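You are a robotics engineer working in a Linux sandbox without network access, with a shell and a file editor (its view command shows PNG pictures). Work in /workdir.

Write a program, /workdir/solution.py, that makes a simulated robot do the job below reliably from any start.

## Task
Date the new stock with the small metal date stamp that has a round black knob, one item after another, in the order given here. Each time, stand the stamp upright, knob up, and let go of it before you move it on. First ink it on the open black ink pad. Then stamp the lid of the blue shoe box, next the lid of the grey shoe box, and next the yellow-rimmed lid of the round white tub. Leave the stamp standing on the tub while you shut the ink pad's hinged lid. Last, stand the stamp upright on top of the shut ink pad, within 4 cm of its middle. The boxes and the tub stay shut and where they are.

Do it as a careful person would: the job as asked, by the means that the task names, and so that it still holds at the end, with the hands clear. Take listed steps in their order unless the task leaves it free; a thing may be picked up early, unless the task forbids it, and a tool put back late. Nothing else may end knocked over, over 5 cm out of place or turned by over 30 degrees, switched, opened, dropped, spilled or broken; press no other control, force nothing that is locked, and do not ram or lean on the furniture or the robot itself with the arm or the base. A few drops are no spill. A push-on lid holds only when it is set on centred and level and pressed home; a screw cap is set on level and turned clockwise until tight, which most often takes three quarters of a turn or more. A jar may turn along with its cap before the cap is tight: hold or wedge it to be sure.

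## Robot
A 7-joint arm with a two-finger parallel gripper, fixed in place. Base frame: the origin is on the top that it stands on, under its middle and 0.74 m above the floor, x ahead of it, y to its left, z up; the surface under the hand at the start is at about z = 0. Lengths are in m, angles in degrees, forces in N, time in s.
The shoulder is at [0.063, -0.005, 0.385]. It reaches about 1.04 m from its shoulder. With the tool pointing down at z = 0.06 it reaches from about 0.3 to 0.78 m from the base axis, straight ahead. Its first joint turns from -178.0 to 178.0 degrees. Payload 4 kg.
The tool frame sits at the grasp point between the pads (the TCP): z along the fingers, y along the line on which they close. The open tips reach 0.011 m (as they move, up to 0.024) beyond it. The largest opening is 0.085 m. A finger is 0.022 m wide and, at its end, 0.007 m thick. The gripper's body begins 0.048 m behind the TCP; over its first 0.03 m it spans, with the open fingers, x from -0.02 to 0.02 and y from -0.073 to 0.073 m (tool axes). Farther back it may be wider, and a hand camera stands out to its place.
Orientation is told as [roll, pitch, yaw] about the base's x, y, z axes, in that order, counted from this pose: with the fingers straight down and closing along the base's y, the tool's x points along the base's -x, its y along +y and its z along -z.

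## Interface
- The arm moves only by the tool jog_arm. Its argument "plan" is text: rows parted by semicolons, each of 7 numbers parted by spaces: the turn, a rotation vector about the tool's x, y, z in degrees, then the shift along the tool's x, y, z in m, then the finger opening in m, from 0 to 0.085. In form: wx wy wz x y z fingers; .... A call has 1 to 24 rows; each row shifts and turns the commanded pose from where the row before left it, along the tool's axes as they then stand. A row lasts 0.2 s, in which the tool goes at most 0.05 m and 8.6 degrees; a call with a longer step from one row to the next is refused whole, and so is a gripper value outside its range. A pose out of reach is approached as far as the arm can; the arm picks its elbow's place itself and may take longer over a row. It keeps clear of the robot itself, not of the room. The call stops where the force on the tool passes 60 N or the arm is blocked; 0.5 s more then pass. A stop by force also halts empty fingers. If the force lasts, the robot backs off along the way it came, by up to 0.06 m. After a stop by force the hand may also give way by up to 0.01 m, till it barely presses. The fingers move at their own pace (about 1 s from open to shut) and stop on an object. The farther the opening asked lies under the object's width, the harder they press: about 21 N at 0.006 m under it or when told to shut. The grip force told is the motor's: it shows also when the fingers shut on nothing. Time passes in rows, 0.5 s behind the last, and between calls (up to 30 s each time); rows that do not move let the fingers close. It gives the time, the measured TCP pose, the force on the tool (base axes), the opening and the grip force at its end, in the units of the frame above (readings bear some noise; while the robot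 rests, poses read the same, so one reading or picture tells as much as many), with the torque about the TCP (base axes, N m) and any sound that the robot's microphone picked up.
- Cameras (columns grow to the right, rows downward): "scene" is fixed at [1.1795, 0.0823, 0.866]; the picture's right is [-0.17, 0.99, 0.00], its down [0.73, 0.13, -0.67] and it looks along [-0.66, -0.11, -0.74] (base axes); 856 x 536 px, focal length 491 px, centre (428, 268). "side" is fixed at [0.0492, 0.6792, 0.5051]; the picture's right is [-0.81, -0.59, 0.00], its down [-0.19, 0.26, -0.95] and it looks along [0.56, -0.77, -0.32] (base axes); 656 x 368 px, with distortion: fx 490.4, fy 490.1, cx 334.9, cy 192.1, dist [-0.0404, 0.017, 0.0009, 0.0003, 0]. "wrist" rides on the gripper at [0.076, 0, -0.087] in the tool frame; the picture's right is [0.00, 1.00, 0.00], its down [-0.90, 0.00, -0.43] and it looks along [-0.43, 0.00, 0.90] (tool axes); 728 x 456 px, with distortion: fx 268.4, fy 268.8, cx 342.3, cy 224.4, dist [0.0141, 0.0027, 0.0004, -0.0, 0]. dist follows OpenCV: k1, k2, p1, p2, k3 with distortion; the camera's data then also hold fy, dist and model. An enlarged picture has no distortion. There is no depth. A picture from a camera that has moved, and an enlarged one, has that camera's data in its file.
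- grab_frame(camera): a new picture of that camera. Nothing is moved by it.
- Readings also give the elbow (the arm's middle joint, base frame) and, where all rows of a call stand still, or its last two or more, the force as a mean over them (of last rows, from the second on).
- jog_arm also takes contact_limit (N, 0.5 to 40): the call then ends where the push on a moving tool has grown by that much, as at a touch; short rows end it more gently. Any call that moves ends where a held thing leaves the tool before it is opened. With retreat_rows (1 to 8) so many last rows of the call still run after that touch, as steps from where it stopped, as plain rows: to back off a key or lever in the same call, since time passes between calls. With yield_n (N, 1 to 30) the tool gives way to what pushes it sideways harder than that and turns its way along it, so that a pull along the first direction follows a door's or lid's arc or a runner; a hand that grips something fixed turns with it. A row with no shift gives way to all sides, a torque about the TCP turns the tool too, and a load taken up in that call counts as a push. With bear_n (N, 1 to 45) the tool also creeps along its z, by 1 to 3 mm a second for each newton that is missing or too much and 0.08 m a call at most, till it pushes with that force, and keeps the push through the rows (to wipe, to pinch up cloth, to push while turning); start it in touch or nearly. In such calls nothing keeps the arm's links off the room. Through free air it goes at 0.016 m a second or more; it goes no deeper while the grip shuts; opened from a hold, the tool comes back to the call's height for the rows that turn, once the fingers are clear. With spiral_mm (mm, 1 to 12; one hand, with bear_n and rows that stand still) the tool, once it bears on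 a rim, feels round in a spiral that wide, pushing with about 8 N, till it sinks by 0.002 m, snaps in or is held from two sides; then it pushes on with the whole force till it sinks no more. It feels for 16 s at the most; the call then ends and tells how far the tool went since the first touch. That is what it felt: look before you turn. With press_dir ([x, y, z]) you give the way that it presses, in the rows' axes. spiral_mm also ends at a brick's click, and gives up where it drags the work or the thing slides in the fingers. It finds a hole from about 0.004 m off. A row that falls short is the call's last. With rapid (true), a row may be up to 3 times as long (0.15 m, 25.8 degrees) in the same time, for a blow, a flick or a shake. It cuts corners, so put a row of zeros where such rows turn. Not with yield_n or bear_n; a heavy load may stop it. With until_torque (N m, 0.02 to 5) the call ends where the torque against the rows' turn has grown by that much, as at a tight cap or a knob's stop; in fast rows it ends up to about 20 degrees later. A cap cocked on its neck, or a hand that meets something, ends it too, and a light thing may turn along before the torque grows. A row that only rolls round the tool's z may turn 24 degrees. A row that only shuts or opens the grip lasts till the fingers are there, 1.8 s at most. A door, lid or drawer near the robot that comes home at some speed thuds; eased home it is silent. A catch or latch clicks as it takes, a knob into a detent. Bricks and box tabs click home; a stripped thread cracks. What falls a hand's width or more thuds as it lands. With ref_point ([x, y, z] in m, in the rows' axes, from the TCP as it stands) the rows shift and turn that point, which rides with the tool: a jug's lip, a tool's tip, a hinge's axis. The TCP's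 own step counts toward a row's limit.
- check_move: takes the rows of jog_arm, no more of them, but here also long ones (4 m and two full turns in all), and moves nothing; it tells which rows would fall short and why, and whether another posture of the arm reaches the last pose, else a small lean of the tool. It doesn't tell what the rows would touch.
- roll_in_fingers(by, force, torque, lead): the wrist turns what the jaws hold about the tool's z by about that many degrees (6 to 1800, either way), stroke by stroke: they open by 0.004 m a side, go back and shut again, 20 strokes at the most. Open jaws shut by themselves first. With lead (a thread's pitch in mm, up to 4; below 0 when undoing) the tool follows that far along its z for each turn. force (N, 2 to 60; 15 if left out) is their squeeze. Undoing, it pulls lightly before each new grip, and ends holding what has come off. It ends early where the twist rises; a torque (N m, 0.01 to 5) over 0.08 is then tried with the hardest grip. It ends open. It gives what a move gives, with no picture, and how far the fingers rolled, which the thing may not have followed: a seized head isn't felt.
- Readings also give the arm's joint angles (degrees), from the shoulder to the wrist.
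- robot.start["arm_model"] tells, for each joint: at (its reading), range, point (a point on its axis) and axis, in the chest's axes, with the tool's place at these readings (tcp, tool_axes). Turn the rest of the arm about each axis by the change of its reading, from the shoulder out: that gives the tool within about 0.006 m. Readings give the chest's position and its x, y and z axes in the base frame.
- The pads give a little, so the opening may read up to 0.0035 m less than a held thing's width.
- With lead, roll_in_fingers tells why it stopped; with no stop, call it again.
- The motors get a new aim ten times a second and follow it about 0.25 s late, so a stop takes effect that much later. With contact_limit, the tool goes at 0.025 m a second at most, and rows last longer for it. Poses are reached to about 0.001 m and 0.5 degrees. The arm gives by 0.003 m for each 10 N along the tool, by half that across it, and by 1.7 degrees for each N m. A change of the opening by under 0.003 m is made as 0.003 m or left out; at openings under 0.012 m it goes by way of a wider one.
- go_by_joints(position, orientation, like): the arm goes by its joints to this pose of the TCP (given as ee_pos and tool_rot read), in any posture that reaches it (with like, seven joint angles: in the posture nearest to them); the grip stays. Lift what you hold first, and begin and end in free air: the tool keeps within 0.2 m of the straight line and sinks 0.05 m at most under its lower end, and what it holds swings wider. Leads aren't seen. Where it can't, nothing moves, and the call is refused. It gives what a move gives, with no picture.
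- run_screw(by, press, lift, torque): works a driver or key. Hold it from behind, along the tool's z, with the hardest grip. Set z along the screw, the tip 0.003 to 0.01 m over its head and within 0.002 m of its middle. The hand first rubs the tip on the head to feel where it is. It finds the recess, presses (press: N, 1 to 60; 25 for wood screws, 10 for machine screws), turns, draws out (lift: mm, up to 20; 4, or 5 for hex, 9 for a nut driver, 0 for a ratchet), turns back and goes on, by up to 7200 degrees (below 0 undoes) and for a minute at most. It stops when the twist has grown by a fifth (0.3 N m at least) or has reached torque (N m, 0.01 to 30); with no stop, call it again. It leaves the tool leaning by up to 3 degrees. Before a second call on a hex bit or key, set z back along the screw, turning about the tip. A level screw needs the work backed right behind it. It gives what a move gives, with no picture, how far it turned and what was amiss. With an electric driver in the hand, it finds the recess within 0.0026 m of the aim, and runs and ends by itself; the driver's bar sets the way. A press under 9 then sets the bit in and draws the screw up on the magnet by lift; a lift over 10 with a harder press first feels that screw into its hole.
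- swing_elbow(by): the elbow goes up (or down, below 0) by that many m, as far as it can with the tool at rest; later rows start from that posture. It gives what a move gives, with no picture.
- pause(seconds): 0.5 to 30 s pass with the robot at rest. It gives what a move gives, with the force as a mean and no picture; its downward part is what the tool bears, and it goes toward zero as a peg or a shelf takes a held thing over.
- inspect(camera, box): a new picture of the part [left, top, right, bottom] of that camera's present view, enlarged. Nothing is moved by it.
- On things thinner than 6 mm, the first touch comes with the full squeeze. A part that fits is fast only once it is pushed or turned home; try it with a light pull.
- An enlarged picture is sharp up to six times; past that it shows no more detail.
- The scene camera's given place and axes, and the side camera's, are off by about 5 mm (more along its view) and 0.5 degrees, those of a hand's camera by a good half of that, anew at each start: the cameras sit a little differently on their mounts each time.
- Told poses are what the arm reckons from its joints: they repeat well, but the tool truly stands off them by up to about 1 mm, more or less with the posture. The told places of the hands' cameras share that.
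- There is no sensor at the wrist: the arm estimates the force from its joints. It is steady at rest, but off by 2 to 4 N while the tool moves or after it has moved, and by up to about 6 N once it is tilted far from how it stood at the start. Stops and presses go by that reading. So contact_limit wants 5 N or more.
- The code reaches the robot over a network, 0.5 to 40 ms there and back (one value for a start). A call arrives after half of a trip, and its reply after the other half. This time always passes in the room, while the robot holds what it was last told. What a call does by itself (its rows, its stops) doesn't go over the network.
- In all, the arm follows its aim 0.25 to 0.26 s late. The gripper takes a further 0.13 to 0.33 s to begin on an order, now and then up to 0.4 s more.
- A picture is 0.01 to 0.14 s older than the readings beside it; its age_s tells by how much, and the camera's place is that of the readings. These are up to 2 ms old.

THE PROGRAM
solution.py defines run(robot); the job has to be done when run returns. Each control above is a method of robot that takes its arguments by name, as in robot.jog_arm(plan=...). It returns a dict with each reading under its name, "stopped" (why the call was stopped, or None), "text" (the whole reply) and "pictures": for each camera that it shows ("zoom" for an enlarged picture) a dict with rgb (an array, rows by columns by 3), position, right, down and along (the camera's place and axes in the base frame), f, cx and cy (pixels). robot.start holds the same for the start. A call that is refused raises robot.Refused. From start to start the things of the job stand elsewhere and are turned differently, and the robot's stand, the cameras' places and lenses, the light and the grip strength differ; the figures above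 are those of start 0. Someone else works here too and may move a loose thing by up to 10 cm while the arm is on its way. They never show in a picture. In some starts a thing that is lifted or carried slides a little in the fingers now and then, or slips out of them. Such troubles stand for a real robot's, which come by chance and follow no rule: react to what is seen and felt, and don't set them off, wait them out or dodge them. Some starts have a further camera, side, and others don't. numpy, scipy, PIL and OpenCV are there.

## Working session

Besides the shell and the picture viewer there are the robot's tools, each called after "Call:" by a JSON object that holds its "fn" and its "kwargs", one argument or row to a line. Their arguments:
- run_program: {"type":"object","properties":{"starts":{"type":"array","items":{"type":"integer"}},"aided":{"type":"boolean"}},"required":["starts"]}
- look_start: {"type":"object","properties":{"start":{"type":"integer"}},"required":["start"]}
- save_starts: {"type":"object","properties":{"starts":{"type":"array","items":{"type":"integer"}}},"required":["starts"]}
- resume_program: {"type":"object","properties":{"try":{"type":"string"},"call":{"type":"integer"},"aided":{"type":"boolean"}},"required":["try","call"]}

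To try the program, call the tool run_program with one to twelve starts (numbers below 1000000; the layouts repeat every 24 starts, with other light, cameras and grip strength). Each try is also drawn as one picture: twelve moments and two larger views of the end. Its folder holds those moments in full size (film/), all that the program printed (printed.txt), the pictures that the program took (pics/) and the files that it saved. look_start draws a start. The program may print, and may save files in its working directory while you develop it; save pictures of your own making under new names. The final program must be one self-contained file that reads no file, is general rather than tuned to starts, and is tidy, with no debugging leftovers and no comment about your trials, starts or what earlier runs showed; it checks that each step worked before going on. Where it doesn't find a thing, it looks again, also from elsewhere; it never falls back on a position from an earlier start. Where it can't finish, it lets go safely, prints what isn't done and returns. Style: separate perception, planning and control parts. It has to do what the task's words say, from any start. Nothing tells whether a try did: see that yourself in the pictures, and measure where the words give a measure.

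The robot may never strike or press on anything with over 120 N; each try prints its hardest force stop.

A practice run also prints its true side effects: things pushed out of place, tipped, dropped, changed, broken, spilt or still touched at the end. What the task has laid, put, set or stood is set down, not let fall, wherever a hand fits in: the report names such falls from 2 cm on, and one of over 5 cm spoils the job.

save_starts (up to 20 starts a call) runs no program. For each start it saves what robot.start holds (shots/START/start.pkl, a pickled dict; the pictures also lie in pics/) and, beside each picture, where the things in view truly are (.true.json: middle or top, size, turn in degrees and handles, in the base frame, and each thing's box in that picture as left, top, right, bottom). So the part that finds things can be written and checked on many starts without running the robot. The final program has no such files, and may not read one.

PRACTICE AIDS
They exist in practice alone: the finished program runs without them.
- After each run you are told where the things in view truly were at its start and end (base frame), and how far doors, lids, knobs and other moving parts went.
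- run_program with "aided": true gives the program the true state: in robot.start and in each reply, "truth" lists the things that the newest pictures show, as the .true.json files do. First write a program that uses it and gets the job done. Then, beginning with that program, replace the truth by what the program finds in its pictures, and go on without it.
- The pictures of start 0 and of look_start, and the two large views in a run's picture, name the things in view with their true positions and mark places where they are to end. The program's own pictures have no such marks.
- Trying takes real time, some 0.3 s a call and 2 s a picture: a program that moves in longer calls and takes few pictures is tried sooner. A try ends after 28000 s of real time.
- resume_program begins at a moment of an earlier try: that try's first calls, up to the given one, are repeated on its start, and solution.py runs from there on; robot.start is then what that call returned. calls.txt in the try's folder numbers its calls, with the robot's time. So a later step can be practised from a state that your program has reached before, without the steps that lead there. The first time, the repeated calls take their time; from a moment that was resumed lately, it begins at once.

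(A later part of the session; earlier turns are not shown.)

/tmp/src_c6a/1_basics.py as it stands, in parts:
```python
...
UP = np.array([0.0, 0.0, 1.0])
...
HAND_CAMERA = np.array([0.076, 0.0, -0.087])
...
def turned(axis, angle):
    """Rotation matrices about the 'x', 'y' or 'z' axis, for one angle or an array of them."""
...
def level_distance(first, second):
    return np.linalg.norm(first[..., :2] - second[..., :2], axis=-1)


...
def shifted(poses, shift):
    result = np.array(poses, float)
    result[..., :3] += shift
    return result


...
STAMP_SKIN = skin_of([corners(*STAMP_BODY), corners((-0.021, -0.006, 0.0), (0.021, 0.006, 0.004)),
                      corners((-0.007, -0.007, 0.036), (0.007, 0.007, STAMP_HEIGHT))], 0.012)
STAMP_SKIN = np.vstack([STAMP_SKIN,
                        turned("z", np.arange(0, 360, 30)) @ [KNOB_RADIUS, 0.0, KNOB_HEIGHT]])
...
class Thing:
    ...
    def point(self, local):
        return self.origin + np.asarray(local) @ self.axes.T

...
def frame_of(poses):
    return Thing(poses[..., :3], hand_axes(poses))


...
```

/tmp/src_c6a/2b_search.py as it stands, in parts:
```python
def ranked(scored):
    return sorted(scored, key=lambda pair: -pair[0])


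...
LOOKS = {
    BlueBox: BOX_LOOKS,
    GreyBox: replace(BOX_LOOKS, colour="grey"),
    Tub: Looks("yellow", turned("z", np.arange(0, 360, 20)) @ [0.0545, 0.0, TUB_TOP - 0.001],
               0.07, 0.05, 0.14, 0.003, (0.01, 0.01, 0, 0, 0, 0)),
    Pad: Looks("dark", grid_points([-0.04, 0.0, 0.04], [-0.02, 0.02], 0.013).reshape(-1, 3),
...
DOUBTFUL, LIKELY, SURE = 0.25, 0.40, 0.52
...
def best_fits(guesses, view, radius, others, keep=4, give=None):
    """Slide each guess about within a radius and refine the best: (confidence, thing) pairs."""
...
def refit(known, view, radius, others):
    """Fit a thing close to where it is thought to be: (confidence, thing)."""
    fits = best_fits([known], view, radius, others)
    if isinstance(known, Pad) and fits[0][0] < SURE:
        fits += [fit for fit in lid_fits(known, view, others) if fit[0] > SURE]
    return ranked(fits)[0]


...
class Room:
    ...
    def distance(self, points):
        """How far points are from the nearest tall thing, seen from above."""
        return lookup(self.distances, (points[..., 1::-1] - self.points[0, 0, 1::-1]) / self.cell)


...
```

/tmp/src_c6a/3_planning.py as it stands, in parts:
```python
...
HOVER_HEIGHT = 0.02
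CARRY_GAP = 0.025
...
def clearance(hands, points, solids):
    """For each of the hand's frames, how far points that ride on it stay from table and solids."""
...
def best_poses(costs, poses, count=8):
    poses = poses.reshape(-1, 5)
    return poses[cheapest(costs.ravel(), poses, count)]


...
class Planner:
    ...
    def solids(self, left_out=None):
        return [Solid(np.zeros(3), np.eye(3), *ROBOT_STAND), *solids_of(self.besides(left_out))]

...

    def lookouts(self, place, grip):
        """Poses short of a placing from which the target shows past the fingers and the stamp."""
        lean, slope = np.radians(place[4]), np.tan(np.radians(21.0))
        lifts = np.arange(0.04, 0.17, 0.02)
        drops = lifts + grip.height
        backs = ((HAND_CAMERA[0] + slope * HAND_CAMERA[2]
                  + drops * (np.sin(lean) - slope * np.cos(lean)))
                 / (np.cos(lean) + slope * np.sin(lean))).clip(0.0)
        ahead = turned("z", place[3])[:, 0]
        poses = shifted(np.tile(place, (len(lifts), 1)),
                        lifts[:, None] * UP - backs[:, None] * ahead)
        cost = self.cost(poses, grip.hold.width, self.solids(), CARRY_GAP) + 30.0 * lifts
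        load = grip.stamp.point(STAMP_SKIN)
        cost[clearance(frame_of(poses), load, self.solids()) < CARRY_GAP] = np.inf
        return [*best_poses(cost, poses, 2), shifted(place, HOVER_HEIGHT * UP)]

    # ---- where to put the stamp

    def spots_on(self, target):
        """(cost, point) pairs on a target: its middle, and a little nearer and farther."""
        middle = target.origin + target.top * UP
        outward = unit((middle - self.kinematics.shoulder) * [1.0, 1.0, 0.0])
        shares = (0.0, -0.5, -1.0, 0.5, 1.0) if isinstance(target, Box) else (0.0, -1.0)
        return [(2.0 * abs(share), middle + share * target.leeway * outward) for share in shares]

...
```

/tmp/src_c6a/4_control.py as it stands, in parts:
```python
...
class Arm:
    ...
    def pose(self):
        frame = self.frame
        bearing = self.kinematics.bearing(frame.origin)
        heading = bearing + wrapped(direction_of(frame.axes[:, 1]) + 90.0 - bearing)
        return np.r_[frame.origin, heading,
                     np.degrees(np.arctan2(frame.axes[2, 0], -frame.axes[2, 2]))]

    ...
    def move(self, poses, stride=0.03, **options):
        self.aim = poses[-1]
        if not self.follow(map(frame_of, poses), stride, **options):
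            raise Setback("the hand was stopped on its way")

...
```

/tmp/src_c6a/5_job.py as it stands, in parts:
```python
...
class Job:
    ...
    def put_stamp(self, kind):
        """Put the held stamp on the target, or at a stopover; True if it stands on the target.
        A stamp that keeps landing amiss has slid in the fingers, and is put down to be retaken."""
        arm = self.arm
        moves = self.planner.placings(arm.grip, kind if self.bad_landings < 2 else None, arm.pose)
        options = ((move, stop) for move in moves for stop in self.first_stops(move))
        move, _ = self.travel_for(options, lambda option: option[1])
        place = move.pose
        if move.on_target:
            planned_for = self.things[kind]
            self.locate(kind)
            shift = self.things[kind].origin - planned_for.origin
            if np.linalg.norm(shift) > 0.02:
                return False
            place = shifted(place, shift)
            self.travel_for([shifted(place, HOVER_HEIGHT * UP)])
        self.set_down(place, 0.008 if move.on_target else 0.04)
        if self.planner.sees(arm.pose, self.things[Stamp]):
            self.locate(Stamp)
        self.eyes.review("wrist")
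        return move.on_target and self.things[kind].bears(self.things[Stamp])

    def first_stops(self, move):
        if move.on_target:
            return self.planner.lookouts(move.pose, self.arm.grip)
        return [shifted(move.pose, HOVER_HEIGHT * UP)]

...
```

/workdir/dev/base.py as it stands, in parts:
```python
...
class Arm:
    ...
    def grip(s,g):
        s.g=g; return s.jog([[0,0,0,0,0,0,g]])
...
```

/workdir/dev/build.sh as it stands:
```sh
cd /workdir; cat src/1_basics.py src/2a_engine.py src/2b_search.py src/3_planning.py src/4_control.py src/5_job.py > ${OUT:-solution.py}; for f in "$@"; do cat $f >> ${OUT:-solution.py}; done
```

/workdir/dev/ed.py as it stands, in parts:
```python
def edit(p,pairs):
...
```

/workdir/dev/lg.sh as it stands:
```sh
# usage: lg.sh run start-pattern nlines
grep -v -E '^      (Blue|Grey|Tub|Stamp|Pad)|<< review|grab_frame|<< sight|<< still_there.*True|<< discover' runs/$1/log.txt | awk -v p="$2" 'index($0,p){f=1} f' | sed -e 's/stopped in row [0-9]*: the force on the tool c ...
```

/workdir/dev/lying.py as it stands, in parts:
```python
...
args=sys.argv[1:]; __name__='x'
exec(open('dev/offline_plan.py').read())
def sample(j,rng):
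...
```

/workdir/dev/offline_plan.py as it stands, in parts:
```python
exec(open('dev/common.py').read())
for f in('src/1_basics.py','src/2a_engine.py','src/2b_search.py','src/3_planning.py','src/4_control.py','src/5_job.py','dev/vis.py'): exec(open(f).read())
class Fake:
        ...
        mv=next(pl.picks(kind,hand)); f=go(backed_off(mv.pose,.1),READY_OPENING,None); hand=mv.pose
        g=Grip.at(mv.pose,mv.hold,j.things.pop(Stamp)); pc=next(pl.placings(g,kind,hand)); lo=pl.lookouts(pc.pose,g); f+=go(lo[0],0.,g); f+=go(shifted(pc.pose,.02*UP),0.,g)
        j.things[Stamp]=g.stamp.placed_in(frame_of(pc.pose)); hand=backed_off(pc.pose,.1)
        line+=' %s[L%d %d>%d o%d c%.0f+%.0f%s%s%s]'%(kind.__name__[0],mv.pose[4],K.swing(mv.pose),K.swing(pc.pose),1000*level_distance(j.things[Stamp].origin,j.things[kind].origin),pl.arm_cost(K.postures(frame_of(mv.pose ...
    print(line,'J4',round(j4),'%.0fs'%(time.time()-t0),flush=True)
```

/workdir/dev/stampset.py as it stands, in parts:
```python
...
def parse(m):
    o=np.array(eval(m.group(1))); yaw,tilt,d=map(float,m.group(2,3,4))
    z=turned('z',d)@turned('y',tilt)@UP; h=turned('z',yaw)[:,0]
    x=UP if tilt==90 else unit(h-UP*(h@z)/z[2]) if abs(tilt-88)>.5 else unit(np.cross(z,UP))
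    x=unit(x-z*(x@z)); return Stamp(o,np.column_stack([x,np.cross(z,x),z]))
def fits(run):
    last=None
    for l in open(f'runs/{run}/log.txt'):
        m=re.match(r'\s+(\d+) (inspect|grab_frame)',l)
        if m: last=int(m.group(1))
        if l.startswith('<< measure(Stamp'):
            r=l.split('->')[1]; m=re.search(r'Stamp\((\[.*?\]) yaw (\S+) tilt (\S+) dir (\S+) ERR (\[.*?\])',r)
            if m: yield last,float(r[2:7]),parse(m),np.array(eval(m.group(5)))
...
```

```bash
cd /workdir; python3 - <<'EOF'
import sys; sys.path.insert(0,'dev')
from ed import edit
edit('3_planning.py',[(('    def lookouts(self, place, grip):','    # ---- where to put the stamp'),
'''    def lookouts(self, place, grip, target):
        """Poses short of a placing from which the target shows past the fingers and the stamp."""
        backs, lifts = np.array(list(itertools.product(np.arange(0.0, 0.25, 0.02),
                                                       np.arange(0.04, 0.17, 0.02)))).T
        poses = shifted(np.tile(place, (len(lifts), 1)),
                        np.outer(lifts, UP) - np.outer(backs, turned("z", place[3])[:, 0]))
        hands = frame_of(poses)
        marks = (target.point(LOOKS[type(target)].marks) - hands.origin[:, None]) @ hands.axes
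        rays = marks - HAND_CAMERA
        seen = np.abs(np.degrees(np.arctan2(-rays[..., 0], rays[..., 2])) - 10.0) < 20.0
        for solid in grip.stamp.solids():
            seen &= solid.distance(np.linspace(HAND_CAMERA, marks, 30)).min(axis=0) > 0.005
        cost = (self.cost(poses, grip.hold.width, self.solids(), CARRY_GAP)
                + 30.0 * lifts + 8.0 * backs - 6.0 * seen.mean(axis=1))
        cost[clearance(hands, grip.stamp.point(STAMP_SKIN), self.solids()) < CARRY_GAP] = np.inf
        return [*best_poses(cost, poses, 2), shifted(place, HOVER_HEIGHT * UP)]

''')])
edit('5_job.py',[('for stop in self.first_stops(move))','for stop in self.first_stops(move, kind))'),
('    def first_stops(self, move):','    def first_stops(self, move, kind):'),
('self.planner.lookouts(move.pose, self.arm.grip)','self.planner.lookouts(move.pose, self.arm.grip, self.things[kind])')])
edit('2b_search.py',[('''    fits = best_fits([known], view, radius, others)
    if isinstance(known, Pad) and fits[0][0] < SURE:''','''    fits = best_fits([known], view, radius, others) + best_fits([known], view, 0.001, others)
    if isinstance(known, Pad) and ranked(fits)[0][0] < SURE:''')])
s=open('dev/offline_plan.py').read()
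s=s.replace("lo=pl.lookouts(pc.pose,g);","lo=pl.lookouts(pc.pose,g,j.things[kind]);").replace("'' if len(lo)>1 else ' NOLOOK'","' b%du%d'%(100*level_distance(lo[0],pc.pose),100*(lo[0][2]-pc.pose[2])+.1) if len(lo)>1 else ' NOLOOK'")
open('dev/offline_plan.py','w').write(s)
EOF
export OMP_NUM_THREADS=1; python3 dev/tubcase.py; (python3 dev/offline_plan.py 0 10 > /tmp/a.txt & python3 dev/offline_plan.py 10 20 > /tmp/b.txt; wait); cat /tmp/a.txt /tmp/b.txt | cut -c1-260
```

```text
010_start12 119 score 0.48 edges 0.55 seen 0.43 marks 12/15 [-1. -2.  0.] [-0.8, 78.1, -142.0]
012_start0 188 score 0.51 edges 0.51 seen 0.40 marks 14/15 [-1. -1.  0.] [-0.9, 78.2, -128.0]
012_start4 207 score 0.25 edges 0.39 seen 1.00 marks 10/18 [-3.  1.  0.] [0.0, 30.2, 178.7]
013_start18 60 score 0.59 edges 0.59 seen 0.53 marks 16/16 [1. 1. 0.] [0.3, 75.0, -159.7]
013_start6 211 score 0.51 edges 0.51 seen 0.36 marks 13/14 [-2.  1.  0.] [-0.1, 78.2, 166.9]
015_start18 100 score 0.37 edges 0.45 seen 0.52 marks 12/16 [ 4. -1.  0.] [-0.9, 80.4, 179.6]
0 [2, 13, 4, 8, 4]  P[L-20 40>-20 o0 c0+0 b4u4] B[L25 20>0 o0 c0+0 b1u4] G[L35 0>-50 o0 c0+0 b12u4] T[L35 -50>-30 o0 c0+0 b9u4] lid(-25,-10) P[L15 -20>-20 o0 c0+0 b6u4] J4 124 9s
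1 [5, 8, 1, 3, 14]  P[L-30 0>-60 o0 c0+0 b0u6] B[L-35 -50>140 o0 c0+1 b0u4] G[L25 -20>-60 o0 c1+1 b10u4] T[L25 -60>-10 o0 c1+0 b10u4] lid(-89,-10) P[L30 -30>50 o0 c0+0 b8u4] J4 125 10s
2 [8, 14, 7, 9, 13]  P[L10 90>70 o0 c0+1 b7u10] B[L25 60>10 o0 c0+0 b4u4] G[L20 10>-40 o59 c0+0 b3u4] T[L50 -110>10 o0 c1+0 b12u4F] lid(58,10) P[L50 10>30 o0 c0+0 b7u4] J4 122 10s
3 [13, 2, 7, 7, 8]  P[L-20 -60>-60 o0 c0+0 b1u4] B[L15 -60>-10 o0 c0+0 b0u4] G[L25 40>-70 o0 c0+1 b8u4] T[L25 -70>0 o0 c1+0 b10u4] lid(-48,-10) P[L30 20>70 o0 c0+0 b8u4] J4 123 10s
4 [8, 8, 9, 16, 2]  P[L-20 -30>-50 o0 c0+0 b2u8] B[L25 50>10 o0 c0+0 b2u4] G[L25 10>-39 o0 c0+0 b0u4] T[L40 -50>0 o0 c0+0 b10u4] lid(11,0) P[L40 10>20 o0 c0+0 b10u4] J4 127 10s
5 [8, 3, 6, 5, 1]  P[L-30 0>-130 o0 c0+0 b0u6] B[L50 50>-10 o0 c0+0 b18u4] G[L50 -10>-40 o0 c0+0 b7u4] T[L70 -40>0 o0 c0+0 b20u4] lid(-57,30) P[L65 0>0 o0 c1+0 b16u4] J4 126 9s
6 [1, 7, 4, 7, 2]  P[L-10 0>10 o0 c0+0 b0u4] B[L25 40>-50 o0 c0+0 b5u4] G[L25 -50>-80 o0 c0+1 b10u4] T[L20 -80>-40 o0 c1+0 b9u4] lid(-31,0) P[L0 -30>-30 o0 c0+0 b5u4] J4 122 12s
7 [15, 2, 14, 19, 18]  P[L25 40>30 o0 c0+0 b4u4] B[L-10 0>0 o0 c0+0 b0u4] G[L-20 0>-79 o0 c0+0 b0u4] T[L-20 -79>-39 o0 c0+0 b0u4] lid(-110,0) P[L0 -40>-40 o0 c0+0 b6u6] J4 123 13s
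8 [6, 1, 6, 6, 5]  P[L-20 -80>30 o0 c0+0 b3u4] B[L25 0>0 o0 c0+0 b4u4] G[L25 10>-60 o0 c0+0 b6u4] T[L45 -70>0 o0 c1+0 b12u4] lid(24,-10) P[L40 0>-20 o0 c1+0 b3u4] J4 127 11s
9 [6, 3, 5, 3, 4]  P[L-15 -70>0 o0 c0+0 b4u4] B[L20 10>10 o0 c0+0 b0u4] G[L15 0>-70 o0 c0+0 b6u4] T[L25 -80>-10 o0 c0+0 b9u4] lid(-7,0) P[L25 0>10 o0 c0+0 b7u6] J4 121 12s
10 [4, 6, 1, 5, 4]  P[L-20 -80>-40 o0 c0+0 b1u8] B[L0 -40>-40 o0 c0+0 b0u4] G[L-15 -50>-60 o29 c0+1 b0u4] T[L-15 -60>-49 o0 c1+0 b0u4] lid(-60,10) P[L5 -39>-40 o0 c0+0 b6u4] J4 120 11s
11 [8, 7, 4, 6, 4]  P[L-10 -80>-40 o0 c1+0 b4u4] B[L30 -40>-10 o0 c0+0 b4u4] G[L35 -30>-60 o0 c0+0 b12u4] T[L35 -60>-40 o0 c0+0 b10u4] lid(-41,-10) P[L15 -40>-20 o0 c0+0 b6u4] J4 123 10s
12 [10, 13, 8, 15, 3]  P[L-20 60>10 o0 c0+0 b4u4] B[L30 70>0 o0 c0+0 b3u4] G[L40 -29>-49 o0 c0+0 b14u4] T[L35 -50>-10 o0 c0+0 b10u4] lid(8,-10) P[L35 -10>70 o0 c0+0 b5u4] J4 121 10s
13 [13, 16, 12, 6, 19]  P[L-25 -50>0 o0 c0+0 b1u6] B[L35 40>0 o0 c0+0 b10u4] G[L45 -30>-50 o0 c0+0 b14u4] T[L25 -70>-20 o0 c0+0 b9u4] lid(8,-10) P[L20 -10>0 o0 c0+0 b3u4] J4 125 10s
14 [6, 3, 5, 5, 5]  P[L5 -80>-70 o0 c0+0 b0u4] B[L15 -70>0 o0 c0+0 b2u4] G[L20 20>-70 o0 c0+0 b8u4] T[L20 -70>0 o0 c0+0 b10u4] lid(-8,0) P[L25 10>9 o0 c0+0 b7u4] J4 123 11s
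15 [7, 7, 5, 1, 1]  P[L-20 -60>-70 o0 c0+0 b1u6] B[L20 60>-30 o0 c0+0 b8u4] G[L20 -30>-70 o0 c0+1 b7u4] T[L15 -70>-10 o0 c1+0 b7u4] lid(17,30) P[L20 20>40 o0 c0+0 b7u4] J4 122 11s
16 [13, 1, 11, 11, 11]  P[L-30 50>100 o0 c0+0 b1u4] B[L35 40>0 o0 c0+0 b8u4F] G[L35 0>-50 o0 c0+0 b14u4] T[L60 -60>0 o0 c0+0 b15u4] lid(-7,0) P[L60 0>-20 o0 c0+0 b13u4] J4 128 10s
17 [11, 14, 9, 6, 2]  P[L-25 80>0 o0 c0+0 b0u4] B[L20 60>10 o0 c0+0 b0u4] G[L25 -30>-70 o0 c0+0 b10u4] T[L30 -70>-10 o0 c1+0 b9u4] lid(-17,0) P[L30 -10>70 o0 c0+0 b6u4] J4 123 11s
18 [8, 3, 10, 15, 17]  P[L30 50>50 o0 c0+0 b13u4] B[L20 59>0 o0 c0+0 b2u4] G[L30 0>-60 o0 c0+1 b11u4] T[L30 -60>-10 o0 c1+0 b10u4] lid(71,10) P[L15 10>30 o0 c0+0 b6u4] J4 122 11s
19 [0, 8, 12, 1, 1]  P[L10 70>40 o0 c0+0 b4u10] B[L20 10>-10 o0 c0+0 b0u4] G[L25 -20>-70 o0 c0+1 b8u4] T[L35 -70>0 o0 c0+0 b10u4] lid(-64,0) P[L35 0>-40 o0 c0+0 b5u4] J4 125 12s
```

```bash
cd /workdir; bash dev/build.sh dev/tap.py; python3 -c "import ast;ast.parse(open('solution.py').read())"
```

```text
(no output)
```

Call:
{"fn": "run_program", "kwargs": {
  "starts": [39,41,42,43,29,31,32,26,25,24],
  "aided": true
}}

```text
start 39: the program ran to its end; ended at 190 s after 129 calls; force stops 0; side effects: none; picture: runs/016_start39/film.png
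truly, at the start (base frame, m): date stamp middle [0.344, 0.103, 0.041], turned -66.0 degrees; ink pad middle [0.667, 0.107, 0.007], turned 86.0 degrees; box lid middle [0.82, -0.136, 0.102], turned 180.0 degrees; box lid middle [0.4, -0.136, 0.102], turned 180.0 degrees; lid middle [0.824, 0.064, 0.106], turned -115.0 degrees; ink pad lid middle [0.613, 0.111, 0.04], turned to 110.1 degrees (shut 0.0, open 180.0)
truly, at the end (base frame, m): date stamp middle [0.667, 0.108, 0.056], turned -39.0 degrees; ink pad middle [0.667, 0.107, 0.007], turned 86.0 degrees; box lid middle [0.82, -0.136, 0.102], turned 180.0 degrees; box lid middle [0.4, -0.136, 0.102], turned 180.0 degrees; lid middle [0.824, 0.064, 0.106], turned -115.0 degrees; ink pad lid middle [0.667, 0.107, 0.014], turned to -0.0 degrees (shut 0.0, open 180.0); soda crystals tub middle [0.824, 0.064, 0.054], turned -115.0 degrees; shoe box middle [0.82, -0.136, 0.058], turned 180.0 degrees; shoe box middle [0.4, -0.136, 0.058], turned 180.0 degrees
truly, parts that move: ink pad lid turns from 0 (shut) to 180 (open) degrees: 110.1 at the start, -0 to 110.1 on the way, -0 at the end
calls 129 pics 39 clock 190.2 cpu 28 {'take_stamp': 5, 'put_stamp': 5, 'push': 0, 'find': 0, 'shut_pad': 2, 'go_home': 1}

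start 41: the program ran to its end; ended at 210 s after 131 calls; force stops 0; side effects: none; picture: runs/016_start41/film.png
truly, at the start (base frame, m): date stamp middle [0.384, -0.036, 0.041], turned -93.0 degrees; ink pad middle [0.419, 0.175, 0.007], turned 173.0 degrees; box lid middle [0.82, -0.197, 0.102], turned 180.0 degrees; box lid middle [0.4, -0.197, 0.102], turned 180.0 degrees; lid middle [0.873, 0.212, 0.106], turned -123.0 degrees; ink pad lid middle [0.412, 0.121, 0.04], turned to 110.1 degrees (shut 0.0, open 180.0)
truly, at the end (base frame, m): date stamp middle [0.419, 0.176, 0.056], turned -102.0 degrees; ink pad middle [0.419, 0.175, 0.007], turned 173.0 degrees; box lid middle [0.82, -0.197, 0.102], turned 180.0 degrees; box lid middle [0.4, -0.197, 0.102], turned 180.0 degrees; lid middle [0.873, 0.212, 0.106], turned -123.0 degrees; ink pad lid middle [0.419, 0.175, 0.014], turned to -0.0 degrees (shut 0.0, open 180.0); shoe box middle [0.4, -0.197, 0.058], turned 180.0 degrees
truly, parts that move: ink pad lid turns from 0 (shut) to 180 (open) degrees: 110.1 at the start, -0 to 110.1 on the way, -0 at the end
calls 131 pics 39 clock 210.3 cpu 27 {'take_stamp': 5, 'put_stamp': 5, 'push': 0, 'find': 0, 'shut_pad': 2, 'go_home': 1}

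start 42: the program ran to its end; ended at 199 s after 129 calls; force stops 0; side effects: none; picture: runs/016_start42/film.png
truly, at the start (base frame, m): date stamp middle [0.521, 0.188, 0.041], turned -86.0 degrees; ink pad middle [0.552, 0.084, 0.007], turned 162.0 degrees; box lid middle [0.826, -0.22, 0.102], turned 180.0 degrees; box lid middle [0.406, -0.22, 0.102], turned 180.0 degrees; lid middle [0.816, 0.005, 0.106], turned -87.0 degrees; ink pad lid middle [0.535, 0.032, 0.04], turned to 110.1 degrees (shut 0.0, open 180.0); soda crystals tub middle [0.816, 0.005, 0.054], turned -87.0 degrees; shoe box middle [0.406, -0.22, 0.058], turned 180.0 degrees
truly, at the end (base frame, m): date stamp middle [0.553, 0.084, 0.056], turned 172.0 degrees; ink pad middle [0.552, 0.084, 0.007], turned 162.0 degrees; box lid middle [0.826, -0.22, 0.102], turned 180.0 degrees; box lid middle [0.406, -0.22, 0.102], turned 180.0 degrees; lid middle [0.816, 0.005, 0.106], turned -87.0 degrees; ink pad lid middle [0.552, 0.084, 0.014], turned to -0.0 degrees (shut 0.0, open 180.0); soda crystals tub middle [0.816, 0.005, 0.054], turned -87.0 degrees; shoe box middle [0.406, -0.22, 0.058], turned 180.0 degrees
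truly, parts that move: ink pad lid turns from 0 (shut) to 180 (open) degrees: 110.1 at the start, -0 to 110.1 on the way, -0 at the end
calls 129 pics 39 clock 199.3 cpu 27 {'take_stamp': 5, 'put_stamp': 5, 'push': 0, 'find': 0, 'shut_pad': 2, 'go_home': 1}

start 43: the program ran to its end; ended at 270 s after 173 calls; force stops 0; side effects: none; picture: runs/016_start43/film.png
truly, at the start (base frame, m): date stamp middle [0.407, 0.165, 0.041], turned -111.0 degrees; ink pad middle [0.559, 0.024, 0.007], turned 118.0 degrees; box lid middle [0.82, -0.175, 0.102], turned 180.0 degrees; box lid middle [0.4, -0.175, 0.102], turned 180.0 degrees; lid middle [0.939, 0.041, 0.106], turned -7.0 degrees; ink pad lid middle [0.511, -0.002, 0.04], turned to 110.1 degrees (shut 0.0, open 180.0)
truly, at the end (base frame, m): date stamp middle [0.558, 0.024, 0.056], turned -114.0 degrees; ink pad middle [0.559, 0.024, 0.007], turned 118.0 degrees; box lid middle [0.82, -0.175, 0.102], turned 180.0 degrees; box lid middle [0.4, -0.175, 0.102], turned 180.0 degrees; lid middle [0.939, 0.041, 0.106], turned -7.0 degrees; ink pad lid middle [0.559, 0.024, 0.014], turned to -0.0 degrees (shut 0.0, open 180.0); shoe box middle [0.4, -0.175, 0.058], turned 180.0 degrees; shoe box middle [0.82, -0.175, 0.058], turned 180.0 degrees; soda crystals tub middle [0.939, 0.041, 0.054], turned -7.0 degrees
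truly, parts that move: ink pad lid turns from 0 (shut) to 180 (open) degrees: 110.1 at the start, -0 to 110.1 on the way, -0 at the end
SETBACK 91 136.3 set_down the stamp did not come to rest where it should
SETBACK 100 149.5 set_down the stamp did not come to rest where it should
calls 173 pics 47 clock 270.3 cpu 35 {'take_stamp': 7, 'put_stamp': 8, 'push': 0, 'find': 0, 'shut_pad': 2, 'go_home': 1}

start 29: the program ran to its end; ended at 229 s after 147 calls; force stops 0; side effects: none; picture: runs/016_start29/film.png
truly, at the start (base frame, m): date stamp middle [0.346, 0.077, 0.041], turned -125.0 degrees; ink pad middle [0.846, 0.073, 0.007], turned 26.0 degrees; box lid middle [0.97, -0.22, 0.102], turned 180.0 degrees; box lid middle [0.55, -0.22, 0.102], turned 180.0 degrees; lid middle [1.053, 0.021, 0.106], turned -178.0 degrees; ink pad lid middle [0.822, 0.122, 0.04], turned to 110.1 degrees (shut 0.0, open 180.0); shoe box middle [0.55, -0.22, 0.058], turned 180.0 degrees; green-striped trainer middle [0.182, -0.331, 0.447], turned -90.0 degrees; trail shoe middle [0.181, -0.338, 0.278], turned -89.0 degrees
truly, at the end (base frame, m): date stamp middle [0.845, 0.073, 0.056], turned 153.0 degrees; ink pad middle [0.846, 0.073, 0.007], turned 26.0 degrees; box lid middle [0.97, -0.22, 0.102], turned 180.0 degrees; box lid middle [0.55, -0.22, 0.102], turned 180.0 degrees; lid middle [1.053, 0.021, 0.106], turned -178.0 degrees; ink pad lid middle [0.846, 0.073, 0.014], turned to -0.0 degrees (shut 0.0, open 180.0); soda crystals tub middle [1.053, 0.021, 0.054], turned -178.0 degrees; shoe box middle [0.55, -0.22, 0.058], turned 180.0 degrees; shoe box middle [0.97, -0.22, 0.058], turned 180.0 degrees
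truly, parts that move: ink pad lid turns from 0 (shut) to 180 (open) degrees: 110.1 at the start, -0 to 110.1 on the way, -0 at the end
calls 147 pics 39 clock 229.3 cpu 26 {'take_stamp': 5, 'put_stamp': 5, 'push': 0, 'find': 0, 'shut_pad': 2, 'go_home': 1}

start 31: the program ran to its end; ended at 185 s after 128 calls; force stops 0; side effects: none; picture: runs/016_start31/film.png
truly, at the start (base frame, m): date stamp middle [0.564, 0.419, 0.041], turned -131.0 degrees; ink pad middle [0.552, 0.07, 0.007], turned -3.0 degrees; box lid middle [0.294, -0.17, 0.102], turned 90.0 degrees; box lid middle [0.294, 0.25, 0.102], turned 90.0 degrees; lid middle [0.481, -0.089, 0.106], turned -23.0 degrees; ink pad lid middle [0.555, 0.125, 0.04], turned to 110.1 degrees (shut 0.0, open 180.0); soda crystals tub middle [0.481, -0.089, 0.054], turned -23.0 degrees; shoe box middle [0.294, -0.17, 0.058], turned 90.0 degrees
truly, at the end (base frame, m): date stamp middle [0.553, 0.066, 0.056], turned 160.0 degrees; ink pad middle [0.552, 0.07, 0.007], turned -3.0 degrees; box lid middle [0.294, -0.17, 0.102], turned 90.0 degrees; box lid middle [0.294, 0.25, 0.102], turned 90.0 degrees; lid middle [0.481, -0.089, 0.106], turned -23.0 degrees; ink pad lid middle [0.552, 0.07, 0.014], turned to -0.0 degrees (shut 0.0, open 180.0); soda crystals tub middle [0.481, -0.089, 0.054], turned -23.0 degrees; shoe box middle [0.294, 0.25, 0.058], turned 90.0 degrees; shoe box middle [0.294, -0.17, 0.058], turned 90.0 degrees
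truly, parts that move: ink pad lid turns from 0 (shut) to 180 (open) degrees: 110.1 at the start, -0 to 110.2 on the way, -0 at the end
calls 128 pics 41 clock 184.5 cpu 31 {'take_stamp': 6, 'put_stamp': 5, 'push': 0, 'find': 0, 'shut_pad': 2, 'go_home': 1}

start 32: the program ran to its end; ended at 213 s after 140 calls; force stops 0; side effects: none; picture: runs/016_start32/film.png
truly, at the start (base frame, m): date stamp middle [0.353, 0.17, 0.041], turned 125.0 degrees; ink pad middle [0.613, 0.08, 0.007], turned -47.0 degrees; box lid middle [0.87, -0.116, 0.102], turned 180.0 degrees; box lid middle [0.45, -0.116, 0.102], turned 180.0 degrees; lid middle [0.964, 0.131, 0.106], turned 42.0 degrees; ink pad lid middle [0.653, 0.117, 0.04], turned to 110.1 degrees (shut 0.0, open 180.0); shoe box middle [0.45, -0.116, 0.058], turned 180.0 degrees; green-striped trainer middle [0.082, -0.331, 0.447], turned -90.0 degrees; trail shoe middle [0.081, -0.338, 0.278], turned -89.0 degrees
truly, at the end (base frame, m): date stamp middle [0.613, 0.079, 0.056], turned 164.0 degrees; ink pad middle [0.613, 0.08, 0.007], turned -47.0 degrees; box lid middle [0.87, -0.116, 0.102], turned 180.0 degrees; box lid middle [0.45, -0.116, 0.102], turned 180.0 degrees; lid middle [0.964, 0.131, 0.106], turned 42.0 degrees; ink pad lid middle [0.613, 0.08, 0.014], turned to -0.0 degrees (shut 0.0, open 180.0); shoe box middle [0.45, -0.116, 0.058], turned 180.0 degrees; shoe box middle [0.87, -0.116, 0.058], turned 180.0 degrees
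truly, parts that move: ink pad lid turns from 0 (shut) to 180 (open) degrees: 110.1 at the start, -0 to 110.1 on the way, -0 at the end
calls 140 pics 41 clock 213.1 cpu 29 {'take_stamp': 6, 'put_stamp': 5, 'push': 0, 'find': 0, 'shut_pad': 2, 'go_home': 1}

start 26: the program ran to its end; ended at 209 s after 130 calls; force stops 0; side effects: none; picture: runs/016_start26/film.png
truly, at the start (base frame, m): date stamp middle [0.411, 0.31, 0.041], turned -179.0 degrees; ink pad middle [0.438, 0.469, 0.007], turned -167.0 degrees; box lid middle [0.729, 0.418, 0.102], turned -135.0 degrees; box lid middle [0.432, 0.121, 0.102], turned -135.0 degrees; lid middle [0.702, 0.678, 0.106], turned -57.0 degrees; ink pad lid middle [0.45, 0.416, 0.04], turned to 110.1 degrees (shut 0.0, open 180.0); green-striped trainer middle [0.363, -0.175, 0.447], turned -45.0 degrees; trail shoe middle [0.367, -0.181, 0.278], turned -44.0 degrees; shoe box middle [0.432, 0.121, 0.058], turned -135.0 degrees; green-striped trainer middle [0.283, -0.256, 0.446], turned -46.0 degrees; mesh trainer middle [0.36, -0.188, 0.101], turned -44.0 degrees; trail shoe middle [0.289, -0.262, 0.277], turned -46.0 degrees
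truly, at the end (base frame, m): date stamp middle [0.438, 0.468, 0.056], turned -168.0 degrees; ink pad middle [0.438, 0.469, 0.007], turned -167.0 degrees; box lid middle [0.729, 0.418, 0.102], turned -135.0 degrees; box lid middle [0.432, 0.121, 0.102], turned -135.0 degrees; lid middle [0.702, 0.678, 0.106], turned -57.0 degrees; ink pad lid middle [0.438, 0.469, 0.014], turned to -0.0 degrees (shut 0.0, open 180.0); shoe box middle [0.432, 0.121, 0.058], turned -135.0 degrees; shoe box middle [0.729, 0.418, 0.058], turned -135.0 degrees; soda crystals tub middle [0.702, 0.678, 0.054], turned -57.0 degrees
truly, parts that move: ink pad lid turns from 0 (shut) to 180 (open) degrees: 110.1 at the start, -0 to 110.1 on the way, -0 at the end
calls 130 pics 39 clock 209.0 cpu 29 {'take_stamp': 5, 'put_stamp': 5, 'push': 0, 'find': 0, 'shut_pad': 2, 'go_home': 1}

start 25: the program ran to its end; ended at 187 s after 128 calls; force stops 0; side effects: none; picture: runs/016_start25/film.png
truly, at the start (base frame, m): date stamp middle [0.367, -0.021, 0.041], turned 172.0 degrees; ink pad middle [0.459, 0.209, 0.007], turned 116.0 degrees; box lid middle [0.82, -0.277, 0.102], turned 180.0 degrees; box lid middle [0.4, -0.277, 0.102], turned 180.0 degrees; lid middle [0.677, -0.047, 0.106], turned 155.0 degrees; ink pad lid middle [0.41, 0.185, 0.04], turned to 110.1 degrees (shut 0.0, open 180.0); soda crystals tub middle [0.677, -0.047, 0.054], turned 155.0 degrees; shoe box middle [0.4, -0.277, 0.058], turned 180.0 degrees
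truly, at the end (base frame, m): date stamp middle [0.459, 0.211, 0.056], turned 173.0 degrees; ink pad middle [0.459, 0.209, 0.007], turned 116.0 degrees; box lid middle [0.82, -0.277, 0.102], turned 180.0 degrees; box lid middle [0.4, -0.277, 0.102], turned 180.0 degrees; lid middle [0.677, -0.047, 0.106], turned 155.0 degrees; ink pad lid middle [0.459, 0.209, 0.014], turned to -0.0 degrees (shut 0.0, open 180.0); soda crystals tub middle [0.677, -0.047, 0.054], turned 155.0 degrees
truly, parts that move: ink pad lid turns from 0 (shut) to 180 (open) degrees: 110.1 at the start, -0 to 110.1 on the way, -0 at the end
calls 128 pics 39 clock 187.2 cpu 28 {'take_stamp': 5, 'put_stamp': 5, 'push': 0, 'find': 0, 'shut_pad': 2, 'go_home': 1}

start 24: the program ran to its end; ended at 496 s after 303 calls; force stops 0; side effects: none; picture: runs/016_start24/film.png
truly, at the start (base frame, m): date stamp middle [0.336, -0.033, 0.041], turned 72.0 degrees; ink pad middle [0.565, 0.048, 0.007], turned -112.0 degrees; box lid middle [0.82, -0.303, 0.102], turned -180.0 degrees; box lid middle [0.4, -0.303, 0.102], turned -180.0 degrees; lid middle [0.792, 0.167, 0.106], turned 119.0 degrees; ink pad lid middle [0.615, 0.027, 0.04], turned to 110.1 degrees (shut 0.0, open 180.0); shoe box middle [0.4, -0.303, 0.058], turned -180.0 degrees; green-striped trainer middle [0.032, -0.28, 0.447], turned -90.0 degrees
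truly, at the end (base frame, m): date stamp middle [0.565, 0.047, 0.056], turned 66.0 degrees; ink pad middle [0.565, 0.048, 0.007], turned -112.0 degrees; box lid middle [0.82, -0.303, 0.102], turned -180.0 degrees; box lid middle [0.4, -0.303, 0.102], turned -180.0 degrees; lid middle [0.792, 0.167, 0.106], turned 119.0 degrees; ink pad lid middle [0.565, 0.048, 0.014], turned to -0.0 degrees (shut 0.0, open 180.0); soda crystals tub middle [0.792, 0.167, 0.054], turned 119.0 degrees; shoe box middle [0.4, -0.303, 0.058], turned -180.0 degrees
truly, parts that move: ink pad lid turns from 0 (shut) to 180 (open) degrees: 110.1 at the start, -0 to 110.1 on the way, -0 at the end
NOTE 84 120.4 ['heard: thud', 'stopped: the held thing left the tool; the commanded pose is now the measured one']
SETBACK 84 120.4 travel_for the stamp has left the fingers
SETBACK 106 159.5 take_stamp the hand was stopped on its way
SETBACK 149 233.4 take_stamp the hand was stopped on its way
SETBACK 171 272.3 take_stamp the hand was stopped on its way
calls 303 pics 79 clock 495.9 cpu 80 {'take_stamp': 13, 'put_stamp': 9, 'push': 2, 'find': 5, 'shut_pad': 2, 'go_home': 1}
```

```bash
cd /workdir; W=200 bash dev/lg.sh 016_start43 '>> take_stamp(Tub' 75
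```

```text
>> take_stamp(Tub)
   76 go_ 112.1 [0.4049,-0.1168,0.2719] [-0.1,35.2,82.8] 0.0521 [11,24,2,117,40,57,-133] [1,0,2]  
<< travel_for(..) -> Move([0.398,-0.174,0.19,-97.226,35.0] Hold(height=0.07,width=0.03,opening=0.052) False)  0.4s
   77 inspect {'camera': 'wrist','box': [229,95,455,322]}
<< measure(Stamp([0.398,-0.174,0.12] yaw 51 tilt 0 dir -124)) -> [0.698,Stamp([0.398,-0.174,0.12] yaw 53 tilt 0 dir -122 ERR [-1,0,0] tyaw -128.0 ttilt 0)]  0.9s
   78 jog 114.5 [0.4006,-0.1518,0.2221] [0.3,34.8,82.8] 0.0521 [6,30,4,121,46,47,-138] [3,2,2]  
   79 jog 116.8 [0.3977,-0.1742,0.1906] [-0.1,35.1,82.6] 0.0521 [6,34,7,123,52,40,-142] [2,2,2]  
   80 jog 118.3 [0.3978,-0.174,0.1908] [-0.2,35.1,82.6] 0.0293 [6,34,7,123,52,40,-142] [2,2,3]  
<< take_stamp -> None  1.9s
>> put_stamp(Tub)
   81 jog 119.7 [0.3976,-0.174,0.2803] [-0.2,35.0,82.6] 0.0296 [4,22,4,118,43,53,-127] [3,1,0]  
   82 go_ 122.6 [0.544,-0.102,0.2512] [3.5,21.5,116.2] 0.0296 [1,31,1,101,29,46,-85] [0,0,0]  
   83 go_ 125.4 [0.6974,-0.0282,0.2496] [-2.9,21.3,148.4] 0.0296 [2,40,1,83,14,39,-42] [0,-1,0]  
   84 go_ 128.3 [0.8405,0.0354,0.2806] [-0.3,35.0,-177.5] 0.0296 [2,49,-2,65,1,31,-1] [0,-1,0]  
   85 jog 129.4 [0.84,0.0349,0.2216] [0.2,35.0,-177.2] 0.0296 [2,53,-1,69,2,24,-1] [-1,-2,-2]  
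<< travel_for(..) -> [Move([0.94,0.04,0.181,2.596,35.0] None True),[0.84,0.035,0.221,2.596,35.0]]  0.1s
   86 inspect {'camera': 'wrist','box': [183,10,499,326]}
<< measure(Tub([0.94,0.04,0.0] yaw 0)) -> [0.839,Tub([0.939,0.039,0.0] yaw 0 ERR [0,-2] tyaw -7.0)]  0.1s
   87 jog 130.4 [0.8399,0.0349,0.2307] [0.2,35.0,-177.2] 0.0296 [2,52,-1,68,2,25,-1] [0,-1,-3]  
   88 go_ 132.1 [0.898,0.0375,0.2311] [0.2,35.0,-177.2] 0.0296 [2,60,-1,50,1,35,0] [0,0,0]  
   89 go_ 133.7 [0.9398,0.039,0.2314] [0.2,35.0,-177.2] 0.0296 [2,69,-1,30,1,46,0] [0,-1,-1]  
   90 jog 134.8 [0.9387,0.0386,0.2003] [-0.3,35.0,-177.5] 0.0296 [2,70,-1,33,1,42,0] [-1,-1,-1]  
<< travel_for([[0.939,0.039,0.201,2.596,35.0]]) -> [0.939,0.039,0.201,2.596,35.0]  0.0s
>> set_down([0.939,0.039,0.181,2.596,35.0],0.008)
   91 jog 136.3 [0.9397,0.0384,0.1968] [-0.4,35.2,-177.5] 0.0296 [2,71,-1,33,1,41,0] [0,-1,0] TOUCH
<< set_down RAISED Setback('the stamp did not come to rest where it should')
<< put_stamp RAISED Setback('the stamp did not come to rest where it should')
>> recover()
   92 jog 138.7 [0.9386,0.039,0.237] [-0.4,35.3,-177.6] 0.0296 [2,68,-1,31,0,45,0] [-1,0,-2]  
<< recover -> None  0.0s
>> put_stamp(Tub)
   93 go_ 141.8 [0.8468,0.0006,0.2364] [0.2,34.9,-157.2] 0.0296 [-7,55,-1,61,-27,36,47] [0,-2,-1]  
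   94 jog 142.7 [0.847,0.0002,0.2206] [-0.1,35.3,-157.9] 0.0296 [-7,56,-2,62,-28,33,48] [-1,-2,-1]  
<< travel_for(..) -> [Move([0.939,0.039,0.181,22.521,35.0] None True),[0.847,0.0,0.221,22.521,35.0]]  0.0s
   95 inspect {'camera': 'wrist','box': [182,10,500,328]}
<< measure(Tub([0.939,0.039,0.0] yaw 0)) -> [0.837,Tub([0.94,0.039,0.0] yaw 0 ERR [1,-2] tyaw -7.0)]  0.1s
   96 jog 143.8 [0.8472,0.0006,0.2305] [-0.1,35.3,-157.8] 0.0296 [-7,55,-1,62,-27,34,47] [-2,-1,-2]  
   97 go_ 145.4 [0.9039,0.0227,0.2324] [-0.5,35.6,-157.1] 0.0296 [-4,64,0,42,-23,44,40] [-1,-2,-1]  
   98 go_ 147.0 [0.9395,0.0392,0.2306] [-0.2,35.1,-157.4] 0.0296 [-3,73,-1,21,-17,55,31] [0,-2,-2]  
   99 jog 148.1 [0.9398,0.0394,0.2008] [0.1,35.0,-157.7] 0.0293 [-2,74,-1,24,-17,51,32] [-2,-2,-3]  
<< travel_for([[0.94,0.039,0.201,22.521,35.0]]) -> [0.94,0.039,0.201,22.521,35.0]  0.0s
>> set_down([0.94,0.039,0.181,22.521,35.0],0.008)
   100 jog 149.5 [0.9403,0.0393,0.1969] [0.1,35.0,-157.6] 0.0293 [-2,75,-1,24,-17,50,32] [-2,-1,-1] TOUCH
<< set_down RAISED Setback('the stamp did not come to rest where it should')
<< put_stamp RAISED Setback('the stamp did not come to rest where it should')
>> recover()
   101 jog 151.8 [0.9397,0.0393,0.2368] [0.1,35.0,-157.6] 0.0293 [-2,73,0,20,-16,55,30] [0,-1,-2]  
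<< recover -> None  0.0s
>> put_stamp(Tub)
   102 go_ 153.8 [0.8961,0.1097,0.217] [-5.8,39.7,-151.9] 0.0293 [-1,65,0,45,-37,42,53] [-1,-2,-3]  
   103 go_ 155.6 [0.829,0.1296,0.1921] [-5.5,41.4,-151.1] 0.0293 [-1,57,-2,70,-53,28,74] [-1,-2,-2]  
   104 go_ 157.6 [0.7202,0.0999,0.1504] [0.2,35.1,-151.2] 0.0293 [2,49,1,95,-77,16,99] [-1,-1,-1]  
   105 jog 158.9 [0.7198,0.0998,0.0898] [-0.2,34.8,-151.4] 0.0293 [-2,57,-5,94,-98,12,123] [-1,-2,-2]  
<< travel_for(..) -> [Move([0.72,0.1,0.07,28.617,35.0] None False),[0.72,0.1,0.09,28.617,35.0]]  0.1s
>> set_down([0.72,0.1,0.07,28.617,35.0],0.040)
   106 jog 159.9 [0.7195,0.0996,0.086] [-0.3,34.9,-151.4] 0.0293 [-1,57,-4,94,-100,13,125] [-1,0,0] TOUCH
   107 jog 161.2 [0.7195,0.0996,0.086] [-0.3,34.8,-151.4] 0.0521 [-1,57,-4,94,-100,13,125] [-1,0,-1]  
   108 jog 162.9 [0.669,0.073,0.1679] [-0.3,34.9,-151.5] 0.0521 [-4,44,-4,105,-87,15,113] [0,-1,-1]  
<< set_down -> None  0.0s
   109 inspect {'camera': 'wrist','box': [238,107,449,317]}
<< measure(Stamp([0.72,0.1,0.0] yaw 179 tilt 0 dir -59)) -> [0.759,Stamp([0.719,0.096,0.0] yaw -179 tilt 0 dir -57 ERR [1,-1,-1] tyaw 2.0 ttilt 0)]  0.6s
<< put_stamp -> False  0.8s
>> take_stamp(Tub)
   112 go_ 167.2 [0.6279,0.0367,0.1281] [4.2,25.0,-159.7] 0.0521 [1,44,-1,108,-54,4,71] [-1,0,1]  
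   113 go_ 169.8 [0.6369,0.0286,0.1285] [9.1,29.2,-164.7] 0.0521 [5,45,1,112,-27,-8,36] [0,0,-1]  
   114 go_ 172.3 [0.655,0.0866,0.1464] [-0.1,40.0,-171.9] 0.0521 [7,45,-1,116,-1,-21,2] [-1,-2,-1]  
<< travel_for(..) -> Move([0.719,0.096,0.07,8.269,40.0] Hold(height=0.07,width=0.03,opening=0.052) False)  0.5s
   115 inspect {'camera': 'wrist','box': [229,95,456,322]}
<< measure(Stamp([0.719,0.096,0.0] yaw -179 tilt 0 dir -57)) -> [0.710,Stamp([0.718,0.095,0.0] yaw -179 tilt 0 dir -57 ERR [0,-2,-1] tyaw 2.0 ttilt 0)]  0.6s
   116 jog 174.2 [0.6929,0.0911,0.1009] [-0.1,40.0,-171.9] 0.0521 [7,54,-1,108,-1,-21,2] [-1,-1,-1]  
   117 jog 176.7 [0.7185,0.0952,0.0693] [-0.1,40.0,-171.9] 0.0521 [8,59,-1,101,-1,-20,1] [0,-2,-1]  
   118 jog 178.2 [0.7185,0.0952,0.0697] [-0.1,40.1,-171.9] 0.0293 [8,59,-1,101,-1,-20,1] [0,-1,-1]  
<< take_stamp -> None  1.3s
>> put_stamp(Tub)
   119 jog 179.5 [0.7182,0.0957,0.1152] [-0.1,40.1,-171.9] 0.0293 [8,53,-1,103,-1,-16,2] [-1,-2,-2]  
```

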